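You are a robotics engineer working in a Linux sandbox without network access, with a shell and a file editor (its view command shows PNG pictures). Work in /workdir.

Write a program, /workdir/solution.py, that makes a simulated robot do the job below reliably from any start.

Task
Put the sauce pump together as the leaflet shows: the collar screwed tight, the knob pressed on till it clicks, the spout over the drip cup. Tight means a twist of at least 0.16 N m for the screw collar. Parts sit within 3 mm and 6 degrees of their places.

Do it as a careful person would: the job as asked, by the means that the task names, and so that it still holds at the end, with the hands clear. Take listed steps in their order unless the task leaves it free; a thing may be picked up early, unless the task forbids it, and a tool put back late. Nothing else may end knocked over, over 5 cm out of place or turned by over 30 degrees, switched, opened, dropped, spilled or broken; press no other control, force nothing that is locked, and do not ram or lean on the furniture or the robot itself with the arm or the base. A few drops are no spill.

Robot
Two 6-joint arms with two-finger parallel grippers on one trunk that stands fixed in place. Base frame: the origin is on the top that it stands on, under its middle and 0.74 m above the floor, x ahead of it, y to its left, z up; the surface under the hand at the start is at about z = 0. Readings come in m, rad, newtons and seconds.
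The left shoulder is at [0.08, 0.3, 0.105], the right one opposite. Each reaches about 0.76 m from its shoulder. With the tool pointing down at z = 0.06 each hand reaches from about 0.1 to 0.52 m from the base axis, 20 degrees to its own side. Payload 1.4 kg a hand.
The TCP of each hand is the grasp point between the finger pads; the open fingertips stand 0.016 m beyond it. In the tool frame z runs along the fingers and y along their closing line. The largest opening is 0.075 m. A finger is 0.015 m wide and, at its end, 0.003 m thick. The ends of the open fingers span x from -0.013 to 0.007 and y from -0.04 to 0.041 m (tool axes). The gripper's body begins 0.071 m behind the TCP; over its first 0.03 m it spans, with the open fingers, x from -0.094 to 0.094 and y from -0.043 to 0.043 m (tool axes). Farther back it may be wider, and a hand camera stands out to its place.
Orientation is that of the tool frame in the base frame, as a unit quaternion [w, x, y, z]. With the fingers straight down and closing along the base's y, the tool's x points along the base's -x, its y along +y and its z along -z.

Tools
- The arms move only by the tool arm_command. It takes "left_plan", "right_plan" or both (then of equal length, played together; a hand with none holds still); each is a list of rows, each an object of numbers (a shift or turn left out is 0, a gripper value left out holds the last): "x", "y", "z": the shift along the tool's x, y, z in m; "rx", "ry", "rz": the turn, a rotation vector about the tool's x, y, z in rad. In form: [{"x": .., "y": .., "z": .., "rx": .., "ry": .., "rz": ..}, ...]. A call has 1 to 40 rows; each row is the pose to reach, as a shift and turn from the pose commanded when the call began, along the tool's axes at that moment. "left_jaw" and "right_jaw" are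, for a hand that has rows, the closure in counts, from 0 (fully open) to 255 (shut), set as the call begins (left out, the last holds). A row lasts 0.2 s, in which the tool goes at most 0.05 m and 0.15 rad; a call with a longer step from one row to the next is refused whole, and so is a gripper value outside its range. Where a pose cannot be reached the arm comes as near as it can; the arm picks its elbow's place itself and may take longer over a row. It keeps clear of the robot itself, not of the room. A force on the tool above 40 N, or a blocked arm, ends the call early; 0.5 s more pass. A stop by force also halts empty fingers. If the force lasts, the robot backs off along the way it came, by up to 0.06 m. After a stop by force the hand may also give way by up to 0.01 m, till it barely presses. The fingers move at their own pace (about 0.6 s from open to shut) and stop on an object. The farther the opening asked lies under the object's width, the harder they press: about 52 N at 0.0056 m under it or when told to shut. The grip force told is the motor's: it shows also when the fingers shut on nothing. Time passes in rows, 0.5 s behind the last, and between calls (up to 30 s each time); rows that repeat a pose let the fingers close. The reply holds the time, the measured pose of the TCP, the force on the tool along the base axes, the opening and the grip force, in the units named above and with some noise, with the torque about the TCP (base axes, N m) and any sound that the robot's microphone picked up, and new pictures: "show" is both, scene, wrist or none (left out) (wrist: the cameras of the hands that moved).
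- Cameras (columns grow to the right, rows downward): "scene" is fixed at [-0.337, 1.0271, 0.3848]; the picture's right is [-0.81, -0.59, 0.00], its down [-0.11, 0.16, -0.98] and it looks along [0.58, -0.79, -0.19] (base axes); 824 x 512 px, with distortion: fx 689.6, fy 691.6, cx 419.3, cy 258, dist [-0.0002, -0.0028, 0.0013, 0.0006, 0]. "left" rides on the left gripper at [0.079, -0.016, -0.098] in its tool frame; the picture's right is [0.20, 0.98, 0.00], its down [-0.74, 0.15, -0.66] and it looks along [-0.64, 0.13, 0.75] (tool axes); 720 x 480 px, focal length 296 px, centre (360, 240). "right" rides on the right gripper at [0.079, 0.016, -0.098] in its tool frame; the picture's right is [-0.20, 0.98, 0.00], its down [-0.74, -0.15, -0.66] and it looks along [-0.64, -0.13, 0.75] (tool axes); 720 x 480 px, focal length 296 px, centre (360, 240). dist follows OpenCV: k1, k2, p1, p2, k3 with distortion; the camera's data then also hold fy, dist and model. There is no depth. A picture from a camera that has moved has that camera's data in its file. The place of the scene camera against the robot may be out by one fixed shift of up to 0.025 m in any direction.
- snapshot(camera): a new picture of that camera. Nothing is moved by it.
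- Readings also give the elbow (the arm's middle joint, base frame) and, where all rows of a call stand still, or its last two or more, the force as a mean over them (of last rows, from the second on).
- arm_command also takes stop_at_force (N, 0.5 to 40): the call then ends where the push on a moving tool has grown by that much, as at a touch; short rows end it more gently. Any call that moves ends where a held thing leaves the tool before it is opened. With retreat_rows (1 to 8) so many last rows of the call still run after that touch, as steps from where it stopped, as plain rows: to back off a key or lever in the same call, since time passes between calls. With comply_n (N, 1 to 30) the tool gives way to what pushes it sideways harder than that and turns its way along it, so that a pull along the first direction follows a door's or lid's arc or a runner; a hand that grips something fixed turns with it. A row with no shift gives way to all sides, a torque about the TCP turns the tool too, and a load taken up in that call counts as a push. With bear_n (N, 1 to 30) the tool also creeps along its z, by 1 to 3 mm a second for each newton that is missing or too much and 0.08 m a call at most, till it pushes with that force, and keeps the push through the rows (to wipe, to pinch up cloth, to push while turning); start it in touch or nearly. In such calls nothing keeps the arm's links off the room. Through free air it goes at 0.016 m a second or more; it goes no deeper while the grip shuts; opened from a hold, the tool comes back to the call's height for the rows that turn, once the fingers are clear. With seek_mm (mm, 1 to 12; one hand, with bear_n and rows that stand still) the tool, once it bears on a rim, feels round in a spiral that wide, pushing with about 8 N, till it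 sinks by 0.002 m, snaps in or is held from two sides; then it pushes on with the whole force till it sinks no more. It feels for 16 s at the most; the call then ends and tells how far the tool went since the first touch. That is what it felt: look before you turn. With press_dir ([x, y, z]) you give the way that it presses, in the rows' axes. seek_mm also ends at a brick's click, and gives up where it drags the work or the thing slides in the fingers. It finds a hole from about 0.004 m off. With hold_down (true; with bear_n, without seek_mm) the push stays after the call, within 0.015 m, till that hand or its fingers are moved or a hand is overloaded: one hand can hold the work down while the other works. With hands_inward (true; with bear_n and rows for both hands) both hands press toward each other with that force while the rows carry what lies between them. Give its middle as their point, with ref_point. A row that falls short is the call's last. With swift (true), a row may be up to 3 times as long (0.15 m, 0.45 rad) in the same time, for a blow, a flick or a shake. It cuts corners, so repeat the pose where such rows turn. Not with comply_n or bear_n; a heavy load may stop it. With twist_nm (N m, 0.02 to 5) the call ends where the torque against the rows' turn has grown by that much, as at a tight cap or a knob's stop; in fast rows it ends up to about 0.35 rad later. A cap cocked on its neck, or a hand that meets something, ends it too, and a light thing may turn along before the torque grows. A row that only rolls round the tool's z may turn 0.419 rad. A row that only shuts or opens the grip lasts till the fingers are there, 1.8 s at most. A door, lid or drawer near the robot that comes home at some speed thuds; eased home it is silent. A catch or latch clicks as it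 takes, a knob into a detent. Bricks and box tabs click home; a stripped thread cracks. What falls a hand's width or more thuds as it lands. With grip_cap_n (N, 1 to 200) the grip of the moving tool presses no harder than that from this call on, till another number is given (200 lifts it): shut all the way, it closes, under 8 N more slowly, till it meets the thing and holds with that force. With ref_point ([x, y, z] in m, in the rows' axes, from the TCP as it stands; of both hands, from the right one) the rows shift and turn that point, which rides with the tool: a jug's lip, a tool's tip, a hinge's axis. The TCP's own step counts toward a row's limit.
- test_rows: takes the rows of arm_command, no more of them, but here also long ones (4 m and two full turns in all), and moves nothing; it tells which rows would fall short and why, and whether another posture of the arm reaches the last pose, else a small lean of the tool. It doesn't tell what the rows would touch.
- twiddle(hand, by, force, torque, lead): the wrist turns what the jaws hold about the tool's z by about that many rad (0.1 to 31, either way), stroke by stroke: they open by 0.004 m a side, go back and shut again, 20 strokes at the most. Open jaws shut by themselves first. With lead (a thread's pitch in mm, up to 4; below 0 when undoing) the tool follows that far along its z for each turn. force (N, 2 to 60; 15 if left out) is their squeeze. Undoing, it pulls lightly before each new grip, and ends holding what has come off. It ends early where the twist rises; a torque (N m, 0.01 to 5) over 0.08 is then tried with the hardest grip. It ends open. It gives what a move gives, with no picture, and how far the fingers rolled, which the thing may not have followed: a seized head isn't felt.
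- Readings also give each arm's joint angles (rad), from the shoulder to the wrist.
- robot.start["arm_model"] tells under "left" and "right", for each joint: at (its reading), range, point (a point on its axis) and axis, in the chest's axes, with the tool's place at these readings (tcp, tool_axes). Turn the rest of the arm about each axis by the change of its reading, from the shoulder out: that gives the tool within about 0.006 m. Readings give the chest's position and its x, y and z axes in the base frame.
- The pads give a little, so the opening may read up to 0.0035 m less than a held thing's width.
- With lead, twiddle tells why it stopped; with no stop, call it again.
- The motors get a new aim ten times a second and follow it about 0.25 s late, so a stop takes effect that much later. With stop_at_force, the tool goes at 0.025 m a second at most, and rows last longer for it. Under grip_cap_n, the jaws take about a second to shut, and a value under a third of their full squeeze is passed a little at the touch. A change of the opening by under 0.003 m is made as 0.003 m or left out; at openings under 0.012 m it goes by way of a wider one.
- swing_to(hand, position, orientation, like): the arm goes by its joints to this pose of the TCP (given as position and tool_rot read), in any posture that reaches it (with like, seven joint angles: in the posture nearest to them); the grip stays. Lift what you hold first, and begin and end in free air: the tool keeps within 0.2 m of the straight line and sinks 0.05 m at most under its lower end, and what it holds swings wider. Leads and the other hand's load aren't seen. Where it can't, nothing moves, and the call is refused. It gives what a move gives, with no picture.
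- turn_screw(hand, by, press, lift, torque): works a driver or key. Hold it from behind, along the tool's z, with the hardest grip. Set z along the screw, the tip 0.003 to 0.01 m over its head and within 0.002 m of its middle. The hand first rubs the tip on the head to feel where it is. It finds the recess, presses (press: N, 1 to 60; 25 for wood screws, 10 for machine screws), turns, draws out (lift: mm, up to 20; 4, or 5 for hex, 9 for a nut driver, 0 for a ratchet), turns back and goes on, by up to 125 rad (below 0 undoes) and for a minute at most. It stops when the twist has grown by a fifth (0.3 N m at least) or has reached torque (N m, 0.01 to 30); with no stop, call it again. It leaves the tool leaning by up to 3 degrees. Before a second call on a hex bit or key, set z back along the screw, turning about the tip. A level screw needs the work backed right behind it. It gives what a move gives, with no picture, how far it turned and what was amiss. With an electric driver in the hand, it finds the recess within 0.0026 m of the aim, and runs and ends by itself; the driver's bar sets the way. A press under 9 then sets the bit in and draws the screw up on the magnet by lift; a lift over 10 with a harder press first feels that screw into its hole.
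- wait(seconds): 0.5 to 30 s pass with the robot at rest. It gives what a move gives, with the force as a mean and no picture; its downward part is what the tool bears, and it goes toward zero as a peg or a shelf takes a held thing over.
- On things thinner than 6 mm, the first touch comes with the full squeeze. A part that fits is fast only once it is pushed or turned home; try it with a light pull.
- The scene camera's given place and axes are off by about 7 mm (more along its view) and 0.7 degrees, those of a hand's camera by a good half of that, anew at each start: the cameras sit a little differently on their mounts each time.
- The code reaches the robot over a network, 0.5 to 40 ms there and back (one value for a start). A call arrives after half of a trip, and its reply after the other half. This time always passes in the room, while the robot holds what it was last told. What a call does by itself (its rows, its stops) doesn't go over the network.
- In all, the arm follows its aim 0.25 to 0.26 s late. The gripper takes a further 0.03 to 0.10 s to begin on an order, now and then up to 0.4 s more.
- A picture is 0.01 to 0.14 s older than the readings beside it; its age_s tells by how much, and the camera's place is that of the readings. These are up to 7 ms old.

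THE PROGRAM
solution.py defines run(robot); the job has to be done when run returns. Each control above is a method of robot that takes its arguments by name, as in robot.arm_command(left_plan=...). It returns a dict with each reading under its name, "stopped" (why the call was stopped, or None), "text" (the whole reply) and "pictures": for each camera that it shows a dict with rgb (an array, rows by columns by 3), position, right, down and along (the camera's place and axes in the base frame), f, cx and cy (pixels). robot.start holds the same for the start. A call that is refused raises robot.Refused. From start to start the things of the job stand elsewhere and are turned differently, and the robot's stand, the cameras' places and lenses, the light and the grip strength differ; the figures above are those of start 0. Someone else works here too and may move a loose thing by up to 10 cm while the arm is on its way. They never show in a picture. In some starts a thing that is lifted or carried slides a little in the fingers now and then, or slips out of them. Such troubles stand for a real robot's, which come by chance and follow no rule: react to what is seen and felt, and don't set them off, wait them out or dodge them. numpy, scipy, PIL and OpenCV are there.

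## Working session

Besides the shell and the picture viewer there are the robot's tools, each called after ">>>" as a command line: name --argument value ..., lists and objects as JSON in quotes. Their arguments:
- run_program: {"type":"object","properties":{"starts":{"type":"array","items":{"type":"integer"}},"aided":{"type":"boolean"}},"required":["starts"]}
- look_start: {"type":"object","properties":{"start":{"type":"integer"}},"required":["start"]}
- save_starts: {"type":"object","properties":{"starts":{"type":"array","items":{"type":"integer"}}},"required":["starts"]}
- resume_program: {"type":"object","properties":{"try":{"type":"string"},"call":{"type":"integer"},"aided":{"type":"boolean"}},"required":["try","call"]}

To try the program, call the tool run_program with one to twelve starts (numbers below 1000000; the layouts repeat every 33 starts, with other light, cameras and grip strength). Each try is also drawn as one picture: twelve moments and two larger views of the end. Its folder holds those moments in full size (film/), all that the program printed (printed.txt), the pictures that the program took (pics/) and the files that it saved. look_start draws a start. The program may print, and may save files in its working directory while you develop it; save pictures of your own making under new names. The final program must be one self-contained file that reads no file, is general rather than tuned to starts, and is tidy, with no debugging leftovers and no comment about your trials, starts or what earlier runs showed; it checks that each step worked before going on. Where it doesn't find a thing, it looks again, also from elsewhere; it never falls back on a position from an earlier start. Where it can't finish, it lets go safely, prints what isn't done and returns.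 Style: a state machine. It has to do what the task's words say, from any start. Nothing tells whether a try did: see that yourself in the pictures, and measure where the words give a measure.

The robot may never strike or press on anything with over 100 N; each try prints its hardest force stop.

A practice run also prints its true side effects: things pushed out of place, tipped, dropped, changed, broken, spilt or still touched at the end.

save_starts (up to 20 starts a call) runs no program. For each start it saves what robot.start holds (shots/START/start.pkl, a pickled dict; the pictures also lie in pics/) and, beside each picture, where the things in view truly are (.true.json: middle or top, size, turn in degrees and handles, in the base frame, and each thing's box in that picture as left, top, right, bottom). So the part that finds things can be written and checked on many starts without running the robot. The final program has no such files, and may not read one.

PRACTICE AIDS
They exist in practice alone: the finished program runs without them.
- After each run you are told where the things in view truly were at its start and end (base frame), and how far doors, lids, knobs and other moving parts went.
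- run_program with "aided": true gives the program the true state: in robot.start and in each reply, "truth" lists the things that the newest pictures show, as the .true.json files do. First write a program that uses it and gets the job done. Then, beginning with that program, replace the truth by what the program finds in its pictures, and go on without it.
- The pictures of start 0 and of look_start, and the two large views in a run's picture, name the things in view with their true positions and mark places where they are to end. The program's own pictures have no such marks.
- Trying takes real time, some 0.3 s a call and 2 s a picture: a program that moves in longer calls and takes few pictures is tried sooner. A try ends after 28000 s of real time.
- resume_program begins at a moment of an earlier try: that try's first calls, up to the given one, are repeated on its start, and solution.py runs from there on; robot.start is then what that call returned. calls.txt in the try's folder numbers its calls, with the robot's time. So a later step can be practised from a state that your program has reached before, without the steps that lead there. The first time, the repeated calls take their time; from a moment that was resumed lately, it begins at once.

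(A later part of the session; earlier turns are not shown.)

```bash
cd /workdir/dev; cat src/i_planner.py; cat hooks.py devrun.py logs.py mk.py
```

```text
# ---------------------------------------------------------------------------
# Planner: which hand takes a part, and how, so that it can also put it in.
# ---------------------------------------------------------------------------

HOVER = 6 * MM
STANDOFF = 45 * MM
ROD_TIP = 85 * MM * EZ
ROUND = (0,)
ACROSS = (90, 270)


def holds(points, azimuths, width, depths=(0, 4, 7, 10), tilts=np.arange(-45, 61, 7.5), leans=(0,), cost=0.0):
    """Ways to hold a part: the tool's pose on it, the width between the pads, and a cost.

    The pads meet the part at a point that lies some depth beyond the TCP.
    """
    found = []
    for point, azimuth, depth, tilt, lean in itertools.product(points, azimuths, depths, tilts, leans):
        rotation = about(EY, lean * DEG) @ tool_rotation(azimuth * DEG, tilt * DEG)
        price = cost + 0.6 * (depth / 10) ** 2 + ((tilt - 5) / 35) ** 2 + (lean / 35) ** 2
        found.append((pose((np.array(point) - depth * rotation[:, 2]) * MM, rotation), width * MM, price))
    return found


class Step:
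    """One step of the leaflet. Lengths are in millimetres.

    seat: where the part ends on its carrier. entry: how far above that it first meets the opening.
    drops: how far above the seat the hand may let go. key: how far above it a square key enters.
    over_rod: it is threaded over the plunger's rod.
    """

    def __init__(self, name, carrier, seat, entry, drops, squeeze, ways, key=0, over_rod=False):
        self.name, self.carrier, self.over_rod = name, carrier, over_rod
        self.seat, self.entry, self.drops = pose(np.array(seat) * MM), entry * MM, np.array(drops) * MM
        self.squeeze, self.key = squeeze, key * MM
        self.grips, self.widths, self.costs = (np.array(column) for column in zip(*ways))
        period = KINDS[name].period or 15 * DEG
        self.twins = pose(rotation=about(EZ, np.arange(round(2 * np.pi / period)) * period))


STEPS = [
    Step("cup", "base", (0, -66.7, 12.8), 5.4, (0, 1.5), 30,
         holds([(0, 0, 15)], (90,), 57.5, (8, 10, 12)) + holds([(0, 0, 15)], (0,), 49.2, (8, 11), cost=0.3)
         + holds([(0, -12, 15), (0, 12, 15)], (90,), 57.5, (8, 11), cost=0.8)),
    Step("jar", "base", (0, 30, 12.8), 24.2, (0,), 30,
         holds([(0, 0, 80)], (90,), 57.8, (0,)) + holds([(0, y, z) for y in (-20, 0, 20) for z in (65, 88)],
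                                                       (90,), 57.8, (0,), cost=0.5)),
    Step("lid", "jar", (0, 0, 92), 8, (0, 2, 3.5, 5), 40, holds([(0, 0, 11)], ACROSS, 58, (10, 11.5, 13))),
    Step("barrel", "lid", (0, 22, -72), 86, (0, 3, 5, 6.5), 50,
         holds([(0, 0, 89)], range(0, 90, 15), 48, (10, 11.5, 13)), key=10),
    Step("ball", "barrel", (0, 0, 8), 96, (96, 98), 20, holds([(0, 0, 8)], ROUND, 15.6, (9.5, 11, 12.5))),
    Step("spring", "barrel", (0, 0, 20), 84, (38, 44, 50, 58, 66), 15,
         holds([(0, 0, 50), (0, 0, 40)], ROUND, 22.6, (0, 6, 10))
         + holds([(0, 0, 50), (0, 0, 31)], ROUND, 22.6, (3, 7), (-90, -75, -60, 45, 60, 75, 90), cost=0.3)),
    Step("plunger", "barrel", (0, 0, 80), 24, (0,), 40, holds([(0, 0, 62), (0, 0, 46)], ROUND, 10, (0,))),
    Step("collar", "barrel", (0, 0, 98), 67, (0,), 50, holds([(0, 0, 10)], ROUND, 42, (8, 9.5, 11)), over_rod=True),
    Step("ring", "collar", (0, 0, 17.5), 55, (0, 10, 20), 20,
         holds([(0, 0, 7.5)], ROUND, 25.7, (10, 11.5, 13)), over_rod=True),
    Step("knob", "plunger", (0, 0, 78), 7, (0,), 50, holds([(0, 0, 19.5)], ROUND, 39.2), over_rod=True),
    Step("spout", "lid", (0, -34, -72), 86, (0,), 50,
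         holds([(0, 0, 108)], range(0, 360, 15), 12, (0, 5), np.arange(0, 76, 7.5))
         + holds([(0, -16, 132), (0, -34, 132)], ACROSS, 12, (0,), np.arange(-45, 46, 15), range(-45, 46, 15), 0.5),
         key=10),
]


def spare(width):
    """How wide the fingers open round a part."""
    return min(width + 22 * MM, WIDEST)


class Plan:
    """One carry: the hand, its grip on the part, and the part's twin pose that it takes hold of."""

    def __init__(self, cost, arm, grip, width, twin, relay=None):
        self.cost, self.arm, self.grip, self.width, self.twin, self.relay = cost, arm, grip, width, twin, relay


class Goal:
    """Where a carried part is to go. Heights count from its seat there, and drop is that of letting go."""

    def __init__(self, carrier, seat, twin, entry, drop=0.0, key=0.0, rod=None):
        self.carrier, self.seat, self.twin, self.drop, self.key, self.rod = carrier, seat, twin, drop, key, rod
        self.entry = entry if rod is None else self.tip()[2] - self.home()[2, 3]

    def tip(self):
        return moved(self.rod.world(), ROD_TIP[None])[0]

    def home(self):
        return self.seat if self.carrier is None else self.carrier.world() @ self.seat

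    def place(self, height):
        """The part's pose at some height; near the tip of a leaning rod, it is over that tip."""
        home = self.home()
        place = shifted(pose(home[:3, 3], about(EZ, yaw_of(home)) if self.rod else home[:3, :3]) @ self.twin, height * EZ)
        if self.rod:
            share = np.clip(1 + (height - self.entry + 6 * MM) / 0.02, 0, 1)
            place[:2, 3] += share * (self.tip() - place[:3, 3])[:2]
        return place


class Planner:
    def __init__(self, belief, room):
        self.belief, self.room, self.bodies = belief, room, belief.bodies

    def seat(self, step):
        return self.bodies[step.carrier].world() @ step.seat

    def assembly(self):
        return [body for body in self.belief.known() if body.name == "base" or body.rests_on(self.bodies["base"])]

    def rise(self, body, place):
        """How far a part must go straight up to come free."""
        holder = self.bodies["holder"]
        x, y, _ = (inverse(holder.world()) @ place)[:3, 3] if holder.known() else (1, 1, 1)
        return (62 if body.name == "spout" else 30 if abs(x) < 0.11 and abs(y) < 0.04 else 18) * MM

    def prices(self, arm, body, grips, widths, places, rise, near, exact=True):
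        """What it costs to hold a part with each grip at each place, to come and go, and to lift it."""
        tools = places[None] @ grips[:, None]
        q = arm.joints_for(np.array([tools, shifted(tools, rise / 2 * EZ), shifted(tools, rise * EZ),
                                     tools @ pose(-STANDOFF / 2 * EZ), tools @ pose(-STANDOFF * EZ)]))
        room = ease(q).min(0)
        prices = np.where(room > 0.025, 3 * np.clip(1 - room / 0.15, 0, 1) ** 2, np.inf)
        prices += np.nan_to_num(0.1 * q[0, ..., 5] ** 2 + 0.5 * (q[0, ..., 4] - np.pi / 2) ** 2
                                + 1.5 * np.clip(1.2 - q[0, ..., 2], 0, 1))
        for width in np.unique(widths) if exact else ():
            i, j = np.nonzero(np.isfinite(prices) & (widths == width)[:, None])
            for stage, opening in ((0, spare(width)), (0, width), (1, width), (2, width), (3, spare(width)),
                                   (4, spare(width))):
                if len(i):
                    close, far = self.room.clearances(arm, q[stage, i, j], opening, None, near, [body], alone=True)
                    price = np.where((close > MM) & (far > 4 * MM), 0.8 * np.clip(1 - far / 0.02, 0, 1) ** 2
                                     + 0.15 * np.clip(1 - close / 0.004, 0, 1), np.inf)
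                    prices[i, j] += price
                    i, j = i[np.isfinite(price)], j[np.isfinite(price)]
        return prices

    def fitting(self, arm, step):
        """The cost of each grip, without those in which the hand meets the part amiss."""
        costs, shape = step.costs.copy(), KINDS[step.name].shape
        for width in np.unique(step.widths):
            for opening, back in ((width + 3 * MM, 0), (spare(width), STANDOFF / 3), (spare(width), STANDOFF / 1.5)):
                balls, some = self.room.hand_balls(arm, opening), np.flatnonzero(step.widths == width)
                centres = moved(step.grips[some], balls[:, :3] - back * EZ)
                costs[some[self.room.gap(centres, balls[:, 3], shape, np.eye(4)) < 0.7 * MM]] = np.inf
        return costs

    def twins(self, step):
        if step.name == "spring":
            return np.r_[step.twins, step.twins @ pose((0, 0, 0.062), about(EX, np.pi))]
        return step.twins

    def resting(self, arm, step, grips, widths, place, exact=True):
        """The prices of holding a part that rests at a place, for each grip and twin."""
        body = self.bodies[step.name]
        near = [each for each in self.belief.known() if each.name == "holder"]
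        return self.prices(arm, body, grips, widths, place @ self.twins(step), self.rise(body, place), near, exact)

    def seating(self, arm, step, grips, widths):
        """The prices of putting a part in, for each grip, twin and drop."""
        places, near = self.seat(step) @ self.twins(step), self.assembly()
        return np.stack([self.prices(arm, self.bodies[step.name], grips, widths, shifted(places, drop * EZ),
                                     step.entry + HOVER + 8 * MM - drop, near) + 0.25 * k
                         for k, drop in enumerate(step.drops)], axis=2)

    def relays(self, body):
        """Where a part may be put down on its way: a free spot, or for the spout its socket."""
        yaws = np.arange(0, body.kind.period or 1e-3, 30 * DEG)
        if body.name == "spout":
            return [self.bodies["holder"].world() @ upright(*SOCKET, yaw) for yaw in yaws]
        spots = np.array(list(itertools.product(np.arange(0.14, 0.46, 0.03), np.arange(-0.42, 0.43, 0.03), [0.005])))
        things = [(each.shape, each.world()) for each in self.belief.known() if each is not body] + [(TRUNK, np.eye(4))]
        gaps = np.min([self.room.gap(spots[:, None], np.zeros(1), *thing) for thing in things], axis=0)
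        radius = np.linalg.norm(np.concatenate(body.shape.hulls)[:, :2], axis=1).max()
        return [upright(x, y, 0, yaw) @ rest for x, y, _ in spots[gaps > radius + 0.025]
                for rest in body.kind.rests for yaw in (yaws if rest is STANDING else np.arange(4) * np.pi / 4)]

    def plans(self, step):
        """The ways to bring a part on, the best first: straight to its seat, or else by way of a relay."""
        body, twins, takes, puts, plans = self.bodies[step.name], self.twins(step), [], [], []
        for arm in self.belief.arms.values():
            costs = self.fitting(arm, step)
            grips, widths, costs = (column[np.isfinite(costs)] for column in (step.grips, step.widths, costs))
            take, put = self.resting(arm, step, grips, widths, body.world()), self.seating(arm, step, grips, widths)
            total = costs + take.min(1) + put.min((1, 2))
            plans += [Plan(total[k], arm, grips[k], widths[k], twins[take[k].argmin()])
                      for k in np.argsort(total)[:12] if np.isfinite(total[k])]
            for ends, prices in ((takes, take.min(1)), (puts, put.min((1, 2)))):
                best = [k for k in np.argsort(costs + prices)[:40] if np.isfinite(prices[k])]
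                if best:
                    ends.append((arm, grips[best], widths[best], (costs + prices)[best], take[best].argmin(1)))
        if takes and puts and min([plan.cost for plan in plans], default=np.inf) > 4:
            def via(place, ends, exact):
                return [costs + self.resting(arm, step, grips, widths, place, exact).min(1)
                        for arm, grips, widths, costs, _ in ends]

            def rough(place):
                return sum(min(map(min, via(place, ends, False))) for ends in (takes, puts))

            places = self.relays(body)
            for place in sorted(places[::len(places) // 150 + 1], key=rough)[:12]:
                onward = min(map(min, via(place, puts, True)))
                for (arm, grips, widths, _, twin), prices in zip(takes, via(place, takes, True)):
                    k = prices.argmin()
                    if np.isfinite(prices[k] + onward):
                        plans.append(Plan(prices[k] + onward + 2.5, arm, grips[k], widths[k], twins[twin[k]], place))
        return sorted(plans, key=lambda plan: plan.cost)

    def sweep(self, arm, body, opening):
        """How far the hand can turn about a seated part's axis: clockwise (below zero) and back."""
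        axis, angles = pose(body.world()[:3, 3]), np.arange(-240, 241, 5) * DEG
        q = arm.joints_for(axis @ pose(rotation=about(EZ, angles)) @ inverse(axis) @ arm.world())
        fine = ease(q) > min(0.06, ease(arm.joints()) - 0.01)
        fine[fine] = self.room.clearances(arm, q[fine], opening, near=self.assembly())[1] > 8 * MM
        return angles[~fine & (angles < 0)].max(initial=angles[0]) + 5 * DEG, \
            angles[~fine & (angles > 0)].min(initial=angles[-1]) - 5 * DEG

    def goals(self, arm, step, plan):
        """Where the part in a hand may go from there, the best first."""
        body, twins, found = self.bodies[step.name], self.twins(step), []
        rod = self.bodies["plunger"] if step.over_rod else None
        for extra, grip in ((0, inverse(body.pose)), (20, plan.twin @ plan.grip)):
            grips, widths = grip[None], np.array([plan.width])
            if plan.relay is None:
                prices = self.seating(arm, step, grips, widths)[0]
                found += [(prices[k, j] + extra, Goal(self.bodies[step.carrier], step.seat, twins[k], step.entry,
                                                      step.drops[j], step.key, rod))
                          for k, j in zip(*np.nonzero(np.isfinite(prices)))]
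            else:
                prices = self.resting(arm, step, grips, widths, plan.relay)[0]
                holder = self.bodies["holder"] if step.name == "spout" else None
                seat = plan.relay if holder is None else inverse(holder.world()) @ plan.relay
                found += [(prices[k] + extra, Goal(holder, seat, twins[k], 0.05 if holder else 0.0))
                          for k in np.flatnonzero(np.isfinite(prices))]
        return [goal for _, goal in sorted(found, key=lambda each: each[0])]


import pickle as _pk, time as _time, traceback as _tb, resource as _rs
np.set_printoptions(precision=2,suppress=True,linewidth=170)
cv2.setNumThreads(1)
def _strip(r):
    r=dict(r);r['pictures']={k:{a:b for a,b in p.items() if a!='rgb'} for k,p in r.get('pictures',{}).items()};return r
class Recorder:
    def __init__(s,robot):
        s._r=robot;s.start=robot.start;s.Refused=robot.Refused;s.f=open('log.pkl','wb');s.n=0;s.truth={};s._put('start',{},robot.start)
    def _put(s,name,k,r):
        _pk.dump((name,k,_strip(r)),s.f);s.f.flush()
        for t in r.get('truth') or []: s.truth[t['name'].split()[-1]]=t
    def __getattr__(s,name):
        def f(**k):
            r=getattr(s._r,name)(**k);s.n+=1;s._put(name,k,r);return r
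        return f
import sys as _sys, glob as _glob, os as _os
_look=Hands.look;_choose=Job.choose
def _state(B):
    cov,err,bodies=B.saved()
    return cov.astype(np.float32),err,[(getattr(c,'name',None) or getattr(c,'side',None),p) for c,p in bodies],[(a.reading,a.opening,a.aim,a.sag,a.sides) for a in B.arms.values()]
_lf=open('looks.pkl','wb');_sf=open('states.pkl','wb')
def _logged(self,arm,*wanted):
    before=_state(self.belief);fits=_look(self,arm,*wanted)
    _pk.dump((self.driver.robot.n,arm.side,[b.name for b in wanted],before,(None,)+_state(self.belief)[1:]),_lf);_lf.flush()
    return fits
def choose(self):
    _pk.dump((self.driver.robot.n,len(self.steps),(self.belief.covariance,)+_state(self.belief)[1:]),_sf);_sf.flush();return _choose(self)
Hands.look=_logged;Job.choose=choose
def _all(path):
    f=open(path,'rb');out=[]
    while True:
        try: out.append(_pk.load(f))
        except EOFError: return out
def _job(robot):
    """a fresh job, or the one of resume.txt (RUN CALL) if the try is resumed"""
    if robot.start.get('clock',1)==0: return Job(Recorder(robot))
    run,n=open('/workdir/dev/resume.txt').read().split();d=_glob.glob(f'/workdir/runs/{run}*')[0];n=int(n)
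    L=_all(d+'/log.pkl');st=dict(L[0][2]);st['pictures']={c:dict(p,rgb=np.zeros((480,720,3),np.uint8)) for c,p in st['pictures'].items()}
    class P:
        start=st;Refused=robot.Refused
        def __getattr__(s,k): return getattr(robot,k)
    job=Job(Recorder(P()));B=job.belief
    if _os.path.exists(d+'/states.pkl'): _,left,(cov,err,bodies,arms)=[x for x in _all(d+'/states.pkl') if x[0]==n][0]
    else: left=11;cov,err,bodies,arms=[x for x in _all(d+'/looks.pkl') if x[0]==n][0][3]
    B.restore((cov.astype(float),err,[(B.bodies.get(c) or B.arms.get(c),p) for c,p in bodies]))
    for a,x in zip(B.arms.values(),arms): a.reading,a.opening,a.aim,a.sag,a.sides=x;a.aim_known=True
    job.room.open_up();job.steps=job.steps[-left:];job.surveys=1;job.begin=job.choose
    return job
STOP=None
def run(robot):
    t=_time.process_time()
    try: main(_job(robot))
    except Exception: _tb.print_exc(file=_sys.stdout)
    print('cpu %.0f s, %d MB'%(_time.process_time()-t,_rs.getrusage(0).ru_maxrss//1024))
def main(job): job.run()
import pickle,glob,json,os,sys,time
from sol import *
np.set_printoptions(precision=2,suppress=True,linewidth=170)
cv2.setNumThreads(1)
def read(run):
    f=open(f'/workdir/runs/{run}/log.pkl','rb');out=[]
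    while True:
        try: out.append(pickle.load(f))
        except EOFError: return out
def rgb(path): return cv2.imread(path)[...,::-1].copy()
def tpose(t):
    return upright(t['centre'][0],t['centre'][1],t['foot_top_z'][0],t['yaw']*DEG)
def load(run):
    """belief, pictures, truth"""
    L=read(run);st=L[0][2];B=Belief(st);files=sorted(f for f in glob.glob(f'/workdir/runs/{run}/pics/*.png'))
    files=[f for f in files if not os.path.basename(f).startswith('000')]
    P=[];T={};k=0
    for name,kw,r in L:
        for t in r.get('truth') or []: T.setdefault(t['name'].split()[-1],t)
        if 'left_position' in r:
            for a in B.arms.values(): a.read(r)
        if name=='snapshot':
            s=kw['camera'];d=dict(r['pictures'][s]);assert files[k].endswith(s+'.png'),files[k];d['rgb']=rgb(files[k]);k+=1
            P.append(Picture(d,B.arms[s]))
    return B,P,T
def draw(im,pic,camera,body,col=(0,255,0),scale=1,screens=(),origin=(0,0)):
    e=Edges(pic,camera,body.shape,body.world(),list(screens),2.5/scale*2)
    for x,y in (e.pixels+.5-origin)*scale: cv2.circle(im,(int(x*4-2),int(y*4-2)),3,col,-1,cv2.LINE_AA,2)
def bright(pic):
    im=pic.rgb[...,::-1].copy();return cv2.convertScaleAbs(im,alpha=140/np.median(im[:150]))
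def truth_pose(name,T):
    t=T[name];c=np.array(t['centre']);yaw=t['yaw']*DEG;z=t['foot_top_z'][0]
    if name=='spout':
        if t['tilt']<10:
            p=tpose(t)@pose([0,.0295,0]);p[2,3]=z+.002 if z>.003 else z;return p
    if name=='ball': return pose(c-.008*EZ)
    if name=='spring' and t['tilt']>45:
        return None
    return tpose(t)
def fitted():
    return {**pickle.load(open('/workdir/dev/fit2_a.pkl','rb')),**pickle.load(open('/workdir/dev/fit2_b.pkl','rb'))}
def crop(pic,camera,body,size,scale,over=True,screens=()):
    c=pic.project(moved(inverse(camera)@body.world(),body.shape.middle[None]))[0];o=np.clip(c-size/2,0,pic.size-size).astype(int)
    im=cv2.resize(bright(pic)[o[1]:o[1]+size,o[0]:o[0]+size],None,fx=scale,fy=scale,interpolation=cv2.INTER_CUBIC)
    if over: draw(im,pic,camera,body,scale=scale,origin=o,screens=screens)
    return im
class Run:
    """saved looks of a run"""
    def __init__(s,run):
        s.dir=glob.glob(f'/workdir/runs/{run}*')[0];s.L=read(os.path.basename(s.dir));s.looks={};f=open(s.dir+'/looks.pkl','rb')
        while True:
            try: x=pickle.load(f);s.looks[x[0]]=x
            except EOFError: break
        st=dict(s.L[0][2]);s.B=Belief(st)
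        F=sorted(glob.glob(s.dir+'/pics/*.png'),key=lambda p:int(os.path.basename(p).split('_')[0]))[3:];s.F=dict(zip([k for k,x in enumerate(s.L) if x[0]=='snapshot'],F))
    def at(s,n,after=False):
        _,side,wanted,before,aft=s.looks[n];B=s.B;cov,err,bodies,arms=aft if after else before
        B.restore((before[0].astype(float),err,[(B.bodies.get(c) or B.arms.get(c),p) for c,p in bodies]))
        for a,x in zip(B.arms.values(),arms): a.reading,a.opening,a.aim,a.sag,a.sides=x
        d=dict(s.L[n][2]['pictures'][side],rgb=rgb(s.F[n]))
        return B,Picture(d,B.arms[side]),wanted
    def truth(s,n): return {t['name'].split()[-1]:t for t in s.L[n][2].get('truth') or []}
    def show(s,n,name=None,size=240,scale=2,over=True,after=True,gain=1.,gamma=1.):
        B,pic,w=s.at(n,after);arm=pic.arm;cam=arm.camera_at(arm.joints());b=B.bodies[name or w[0]]
        im=crop(pic,cam,b,size,scale,False);im=np.uint8(255*np.clip(im/255*gain,0,1)**gamma)
        c=pic.project(moved(inverse(cam)@b.world(),b.shape.middle[None]))[0];o=np.clip(c-size/2,0,pic.size-size).astype(int)
        if over:
            for x in B.known():
                if x.name!='leaflet': draw(im,pic,cam,x,(0,255,0) if x is b else (0,200,255),scale,B.screens(pic,arm.world(),x),o)
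        cv2.putText(im,str(n),(4,16),0,.55,(255,255,255),1);return im
def grid(ims,cols,path='/tmp/v/a.jpg'):
    ims=ims+[ims[0]*0]*(-len(ims)%cols);cv2.imwrite(path,np.vstack([np.hstack(ims[k:k+cols]) for k in range(0,len(ims),cols)]),[1,88])
import glob,sys
src=''.join(open(f).read() for f in sorted(glob.glob('/workdir/dev/src/*.py'))).rstrip()+'\n'
open('/workdir/dev/sol.py','w').write(src)
if len(sys.argv)>1:
    tail='' if sys.argv[1]=='final' else "\n\nexec(open('/workdir/dev/hooks.py').read())\n"+''.join(open(f'/workdir/dev/{n}.py').read() for n in sys.argv[2:])
    open('/workdir/solution.py','w').write(src+tail)
```

>>> run_program --starts '[10,3,14]' --aided true

```text
start 10: the program ran to its end; ended at 356 s after 261 calls; force stops 0; side effects: pu ball on the floor; picture: runs/019_start10/film.png
truly, at the start (base frame, m): pump base middle [0.342, 0.039, 0.019], turned 88.0 degrees; sauce jar middle [0.378, 0.386, 0.05], turned -114.0 degrees; drip cup middle [0.166, 0.113, 0.01], turned -132.0 degrees; pump lid middle [0.399, 0.233, 0.007], turned -94.0 degrees; pump barrel middle [0.225, 0.257, 0.052], turned 118.0 degrees; valve ball middle [0.464, 0.165, 0.008], turned 14.0 degrees; pump spring middle [0.42, 0.135, 0.031], turned -14.0 degrees; pump plunger middle [0.519, -0.239, 0.043], turned 122.0 degrees; portion ring middle [0.398, -0.38, 0.007], turned -154.0 degrees; pump spout middle [0.38, -0.292, 0.077], turned -94.0 degrees; screw collar middle [0.135, -0.235, 0.009], turned -93.0 degrees; pump knob middle [0.178, -0.098, 0.014], turned -76.0 degrees; drying holder middle [0.401, -0.218, 0.029], turned -92.0 degrees; leaflet middle [0.602, 0.073, 0.133], turned -89.0 degrees
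truly, at the end (base frame, m): pump base middle [0.342, 0.039, 0.019], turned 88.0 degrees; sauce jar middle [0.312, 0.04, 0.063], turned -92.0 degrees; drip cup middle [0.408, 0.036, 0.023], turned -93.0 degrees; pump lid middle [0.311, 0.041, 0.112], turned 88.0 degrees; pump barrel middle [0.289, 0.043, 0.085], turned 88.0 degrees; valve ball middle [0.285, 0.117, 0.008], turned -161.0 degrees; pump spring middle [0.42, 0.135, 0.031], turned -14.0 degrees; pump plunger middle [0.519, -0.239, 0.043], turned 122.0 degrees; portion ring middle [0.398, -0.38, 0.007], turned -154.0 degrees; pump spout middle [0.38, -0.292, 0.077], turned -94.0 degrees; screw collar middle [0.135, -0.235, 0.009], turned -93.0 degrees; pump knob middle [0.178, -0.098, 0.014], turned -76.0 degrees; leaflet middle [0.605, 0.073, 0.133], turned -90.0 degrees; drying holder middle [0.401, -0.218, 0.029], turned -92.0 degrees
 [-0.02  1.13  0.78  0.36 -0.07  0.21] 0.6684574738455152
269 #196 carry
274 #199 insert
   align [ 0.16 -0.09 -0.68] 0.1 {'lid': 0.6, 'base': 0.75, 'jar': 0.52, 'spring': 0.57}
   to 9.5: [ 1.18 -0.79 10.23] [-0.18 -0.12 -0.14] -0.4 N
   to 5.5: [ 1.59 -0.39  6.58] [-0.11 -0.02  0.12] -0.4 N
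   seen [ 0.76 -0.7   6.26] [-0.15  0.05 -0.04] {'lid': 0.58, 'base': 0.74, 'jar': 0.42, 'spring': 0.46}
   to 3.8: [0.57 0.21 3.74] [ 0.08 -0.33 -0.1 ] -0.4 N
   down [0.52 0.83 3.29] [ 0.12 -0.25 -0.03]
284 #206 release
289 #209 check
   seated [ 0.67 -0.02 -0.24 -0.36 -0.09  0.12] 0.5804787986583514 395.65000000000003
289 #210 choose
  barrel left cost 1.8 tilt 22 relay False
289 #210 approach
   align [-0.83  1.18  1.39] 0.5 {'lid': 0.69, 'barrel': 0.39}
296 #215 grasp
   at grip [-2.09  1.38 -2.66] [ 0.17 -0.48 -0.05]
   at grip [ 1.55 -0.31  2.73] [-0.12  0.61  0.14]
   at grip [-0.12  0.79 -1.27] [-0.03 -0.19 -0.34]
   opening 47.300000000000004 48.0 50.0
303 #222 lift
   held [ 0.6   0.15  1.48  0.09 -0.29  0.3 ] 0.47138413263675993
305 #224 carry
309 #227 insert
   align [ 1.44 -2.44  0.51] 0.4 {'barrel': 0.46, 'base': 0.48, 'jar': 0.6, 'lid': 0.35}
   align [ 0.15  0.43 -1.19] 0.4 {'barrel': 0.48, 'base': 0.5, 'jar': 0.6, 'lid': 0.36}
   to 87.5: [ 0.11  0.48 88.68] [0.22 0.06 0.25] 0.4 N
   to 83.5: [ 0.76  0.54 83.75] [0.22 0.07 0.27] 0.4 N
   seen [ 0.54  0.15 83.33] [0.18 0.18 0.3 ] {'barrel': 0.46, 'base': 0.51, 'jar': 0.62, 'lid': 0.32}
   to 14.0: [ 1.06  1.   14.81] [-0.03 -0.06  0.42] -0.9 N
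   to 14.0: [ 0.44  0.19 14.16] [-0.12 -0.02  0.16] -0.8 N
   to 11.5: [ 0.29  0.79 12.02] [0.02 0.05 0.19] -0.9 N
   to 7.5: [1.24 0.61 7.97] [-0.13 -0.15  0.08] -0.6 N
   seen [-0.09  0.59  8.13] [ 0.01  0.13 -0.  ] {'barrel': 0.39, 'base': 0.47, 'jar': 0.52, 'lid': 0.41, 'cup': 0.06, 'spring': 0.38}
   to 6.5: [-0.25  0.72  6.76] [0.04 0.23 0.01] -0.6 N
   down [-0.92  1.3   6.49] [ 0.24  0.4  -0.01]
334 #243 release
339 #246 check
   seated [ 0.26  0.69 -0.18 -0.29  0.26 -0.  ] 0.4033605168264653 205.15
339 #247 choose
  ball left cost 1.5 tilt 15 relay False
339 #247 approach
   align [ 0.21 -1.06  0.87] 0.1 {'base': 0.49, 'cup': 0.47, 'spring': 0.29, 'ball': 0.48}
346 #253 grasp
   at grip [-11.35  -0.18   1.46] [-0.05 -0.24 -0.23]
   at grip [-2.18  2.1   2.21] [-0.06 -0.   -0.02]
   at grip [ 6.62 -0.39 -0.18] [-0.47  0.5  -0.08]
ball: stopped in row 1 (left hand): the held thing left the tool; the commanded pose is now the measured one
cpu 48 s, 309 MB

start 3: the program ran to its end; ended at 2434 s after 799 calls; force stops 0; side effects: pu knob is still touched; picture: runs/019_start3/film.png
truly, at the start (base frame, m): pump base middle [0.335, 0.111, 0.019], turned -83.0 degrees; sauce jar middle [0.367, 0.55, 0.05], turned -100.0 degrees; drip cup middle [0.222, 0.369, 0.01], turned -110.0 degrees; pump lid middle [0.343, 0.36, 0.007], turned 5.0 degrees; pump barrel middle [0.105, 0.451, 0.052], turned -161.0 degrees; valve ball middle [0.467, 0.011, 0.008], turned 36.0 degrees; pump spring middle [0.268, -0.196, 0.031], turned 54.0 degrees; pump plunger middle [0.3, -0.051, 0.043], turned -165.0 degrees; portion ring middle [0.119, 0.168, 0.007], turned 18.0 degrees; pump spout middle [0.375, -0.151, 0.077], turned -86.0 degrees; screw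 collar middle [0.164, -0.11, 0.009], turned 139.0 degrees; pump knob middle [0.435, -0.255, 0.014], turned -2.0 degrees; drying holder middle [0.388, -0.075, 0.029], turned -86.0 degrees; leaflet middle [0.6, 0.126, 0.133], turned -91.0 degrees
truly, at the end (base frame, m): pump base middle [0.335, 0.111, 0.019], turned -83.0 degrees; sauce jar middle [0.364, 0.115, 0.063], turned -84.0 degrees; drip cup middle [0.269, 0.104, 0.023], turned -83.0 degrees; pump lid middle [0.363, 0.115, 0.112], turned -84.0 degrees; pump barrel middle [0.385, 0.117, 0.085], turned 93.0 degrees; pump plunger middle [0.386, 0.118, 0.143], turned -129.0 degrees; portion ring middle [0.386, 0.117, 0.152], turned 23.0 degrees; pump spout middle [0.375, -0.151, 0.077], turned -86.0 degrees; screw collar middle [0.385, 0.117, 0.136], turned -171.0 degrees; pump knob middle [0.387, 0.119, 0.225], turned 49.0 degrees; leaflet middle [0.6, 0.126, 0.133], turned -91.0 degrees; drying holder middle [0.388, -0.075, 0.029], turned -86.0 degrees
2.5 twist 0.18 [0.11, -0.01, 0.33] [ 2.91 -3.11  6.03] [  2.27   7.79  -3.21  44.54  -2.13 -22.74]
   -1089 z -2.5 twist 0.25 [0.02, -0.12, 0.33] [-0.41 -0.99  1.24] [ -0.01  10.76  -7.29  50.47  -3.12 -29.03]
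   -1092 z -2.9 twist 0.21 [0.04, -0.17, 0.35] [-2.86 -0.78  1.2 ] [  3.69  -0.71   7.07  38.75   1.76 -24.79]
   -1095 z -2.6 twist 0.43 [0.02, -0.03, 0.51] [ 1.78 -2.97  3.66] [  1.44   4.94   1.76  43.52  -2.02 -44.86]
   base yaw -82.96078693157273 [-0.55 -0.43 -3.29]
2356 #741 release
2362 #744 check
   seated [ 0.16 -0.22 -3.67 -0.82 -0.26 -0.  ] 0.3380835993938146 139.9
2362 #745 choose
  ring left cost 2.2 tilt 22 relay False
2362 #745 approach
   align [ 0.72 -0.6  -0.  ] 0.3 {'cup': 0.3, 'ring': 0.49}
2369 #751 grasp
   at grip [-1.64 -0.45 -0.73] [-0.24 -0.23 -0.  ]
   at grip [2.   1.53 0.76] [-0.14  0.02  0.06]
   at grip [-0.98 -1.09 -0.13] [0.32 0.06 0.27]
   opening 24.799999999999997 25.7 16.4
2378 #758 lift
   held [-1.99  0.76  3.35  0.29  2.13 -0.59] 0.38422455443849424
2380 #760 carry
2384 #763 insert
   align [ 0.83 -0.63  0.13] 0.4 {'ring': 0.33, 'base': 0.44, 'jar': 0.64, 'lid': 0.69, 'barrel': 0.46, 'plunger': 0.43, 'collar': 0.28}
   align [0.04 0.3  0.01] 0.2 {'ring': 0.33, 'base': 0.45, 'jar': 0.63, 'lid': 0.68, 'barrel': 0.47, 'plunger': 0.37, 'collar': 0.31}
   to 63.0: [ 0.93  0.1  62.84] [ 0.25 -0.06  0.01] 0.4 N
   to 59.0: [ 0.51 -0.59 59.17] [ 0.25 -0.03 -0.03] -0.2 N
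   seen [ 3.8  -1.95 58.69] [-1.23  3.12  0.8 ] {'ring': 0.38, 'base': 0.43, 'jar': 0.61, 'lid': 0.68, 'barrel': 0.44, 'plunger': 0.35, 'collar': 0.36}
   to 15.0: [ 0.24 -1.65 15.76] [-0.18 -0.08 -0.29] -2.6 N
   to 13.3: [ 1.87  0.09 14.78] [-0.07 -0.22  0.08] -4.2 N
   to 12.3: [ 0.82 -1.26 14.54] [-0.01 -0.22 -0.15] -1.0 N
   down [-3.16  1.73 15.95] [ 2.2  -2.49 -3.54]
2403 #775 release
2408 #778 check
   seated [ 0.5  -0.31  1.85  1.12  0.37 -0.  ] 0.5026339779147976 82.35
2408 #779 choose
  knob right cost 1.9 tilt 45 relay False
2408 #779 approach
   align [ 2.12 -0.74  0.39] 0.4 {'holder': 0.35, 'spout': 0.43, 'knob': 0.39}
   align [-0.66  0.19 -0.18] 0.4 {'holder': 0.36, 'spout': 0.42, 'knob': 0.41}
2417 #786 grasp
   at grip [ 0.39 -0.41  0.6 ] [0.21 0.11 0.41]
   opening 38.9 39.2 46.3
2422 #789 lift
   held [ 0.32  0.24 -0.28  0.27  0.22 -0.41] 0.36317041612663103
2423 #791 carry
2432 #796 insert
   align [-0.06  0.12  1.18] 5.0 {'knob': 0.38, 'lid': 0.36, 'plunger': 0.24, 'collar': 0.45, 'ring': 0.41}
knob: out of reach
cpu 70 s, 280 MB

start 14: the program ran to its end; ended at 1746 s after 594 calls; force stops 0; side effects: pu jar is still touched; picture: runs/019_start14/film.png
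truly, at the start (base frame, m): pump base middle [0.292, 0.187, 0.019], turned -91.0 degrees; sauce jar middle [0.516, 0.499, 0.05], turned -82.0 degrees; drip cup middle [0.157, 0.338, 0.01], turned -36.0 degrees; pump lid middle [0.403, 0.366, 0.007], turned -149.0 degrees; pump barrel middle [0.188, 0.479, 0.052], turned 94.0 degrees; pump plunger middle [0.439, 0.209, 0.043], turned 141.0 degrees; portion ring middle [0.216, -0.081, 0.007], turned -22.0 degrees; pump spout middle [0.369, -0.196, 0.077], turned -90.0 degrees; screw collar middle [0.087, 0.133, 0.009], turned -42.0 degrees; pump knob middle [0.14, -0.176, 0.014], turned 42.0 degrees; drying holder middle [0.386, -0.121, 0.029], turned -90.0 degrees; leaflet middle [0.594, 0.165, 0.133], turned -92.0 degrees
truly, at the end (base frame, m): pump base middle [0.293, 0.187, 0.019], turned -92.0 degrees; sauce jar middle [0.191, -0.051, 0.05], turned -142.0 degrees; drip cup middle [0.227, 0.189, 0.023], turned -92.0 degrees; pump lid middle [0.441, 0.2, 0.026], turned -91.0 degrees; pump barrel middle [0.287, 0.072, 0.02], turned -49.0 degrees; pump plunger middle [0.185, 0.028, 0.009], turned -146.0 degrees; pump spout middle [0.369, -0.201, 0.077], turned -88.0 degrees; screw collar middle [0.504, 0.185, 0.033], turned -84.0 degrees; pump knob middle [0.14, -0.176, 0.014], turned 42.0 degrees; drying holder middle [0.385, -0.125, 0.029], turned -89.0 degrees
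7  0.16 -0.81] [-0.09 -2.32  1.59  3.87  1.95  2.18]
   -483 z -28.3 twist -0.09 [-0.01, 0.01, 0.06] [-1.03  0.36 -0.51] [ 0.48  6.7  -9.26 16.83 -6.78  3.46]
   -486 z -30.7 twist -0.03 [0.03, -0.02, 0.0] [ 2.   -1.41  0.76] [-1.24  6.25 -6.96  8.6  -0.32 -0.11]
   -489 z -33.6 twist -0.03 [0.0, 0.02, 0.04] [ 2.06 -1.89  0.92] [ 2.76  4.9  -7.79  9.07  0.6   0.02]
   -492 z -35.8 twist -0.05 [0.01, 0.02, 0.04] [ 2.55 -1.41  1.23] [ 3.98  5.97 -5.58  8.01  3.    1.76]
   -495 z -38.8 twist -0.05 [0.06, -0.01, 0.04] [ 2.04 -1.45  1.22] [ 4.29  5.56 -8.78 12.42  0.52  0.35]
   -498 z -42.0 twist 0.00 [0.06, 0.08, 0.03] [ 2.04 -1.43  1.25] [ 1.42  4.99 -8.42 10.16 -3.01 -2.55]
   -501 z -43.9 twist -0.02 [0.03, 0.07, 0.04] [ 1.35 -1.44  1.31] [ 4.49 -0.87  3.49  0.95  0.95  1.22]
   -504 z -46.9 twist 0.04 [0.02, 0.05, 0.05] [ 2.16 -1.45  1.04] [ 1.38  2.15 -4.34  5.29 -4.81 -4.03]
   -507 z -48.8 twist 0.04 [0.04, 0.05, 0.05] [ 2.12 -1.48  1.05] [ 0.41  4.32 -2.35  5.27 -4.85 -3.45]
   -510 z -51.2 twist -0.05 [0.06, 0.02, 0.06] [ 1.85 -1.22  0.86] [ 4.75  3.31 -2.    4.9   2.58  3.09]
   -513 z -53.8 twist -0.00 [0.05, 0.06, 0.04] [ 2.25 -1.34  0.98] [ 2.98  1.78 -1.11  1.11 -0.58  0.15]
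   -516 z -56.7 twist -0.01 [0.01, 0.02, 0.0] [ 2.54 -1.73  0.87] [ 5.1   0.28 -0.27 -0.11  0.61  0.82]
   -519 z -59.5 twist -0.02 [0.01, -0.02, 0.03] [ 0.11 -0.01  0.35] [ 3.02  3.09 -2.51 -0.13  1.93  1.46]
   -522 z -62.2 twist -0.02 [0.01, 0.01, 0.06] [ 1.5  -0.8   1.03] [ 4.19  4.89 -5.09  5.85  3.56 -0.48]
   -525 z -65.3 twist -0.03 [0.05, 0.01, 0.05] [ 0.72 -0.03  0.06] [ 2.44  7.35 -8.61  8.38  0.46  1.21]
   -528 z -69.5 twist -0.07 [0.01, 0.06, 0.04] [-2.05  0.05 -0.35] [ 4.32  2.4  -6.74  4.57  3.48  5.14]
   -531 z -74.3 twist -0.06 [0.06, 0.03, 0.08] [-1.77  0.19 -0.36] [ 4.62 -2.74 -3.79  3.17  3.84  4.11]
   -534 z -77.0 twist -0.04 [0.02, 0.0, 0.05] [-0.26 -0.93 -0.27] [ 6.07  3.73 -2.52  0.21  9.73 -0.02]
   -537 z -79.6 twist -0.05 [0.06, 0.04, 0.05] [-0.35 -0.08 -0.49] [  2.14  12.68 -12.16   8.93   4.8    2.55]
   -540 z -81.6 twist 0.16 [0.07, -0.05, 0.2] [-3.97 -0.01  1.49] [  4.82   4.62  -0.89   1.14   4.55 -17.97]
   -543 z -82.0 twist 0.63 [0.42, 0.15, 0.74] [-1.01 -2.48 14.55] [  5.24  10.24  -0.8   -0.9   -1.8  -61.97]
   base yaw -90.92840539481176 [  1.89   1.27 -82.03]
1728 #587 release
1740 #590 check
   seated [0. 0. 0. 0. 0. 0.] 0.0 0
1740 #591 choose
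  ring left cost 1.5 tilt 23 relay False
1740 #591 approach
ring: lost
cpu 62 s, 297 MB
```

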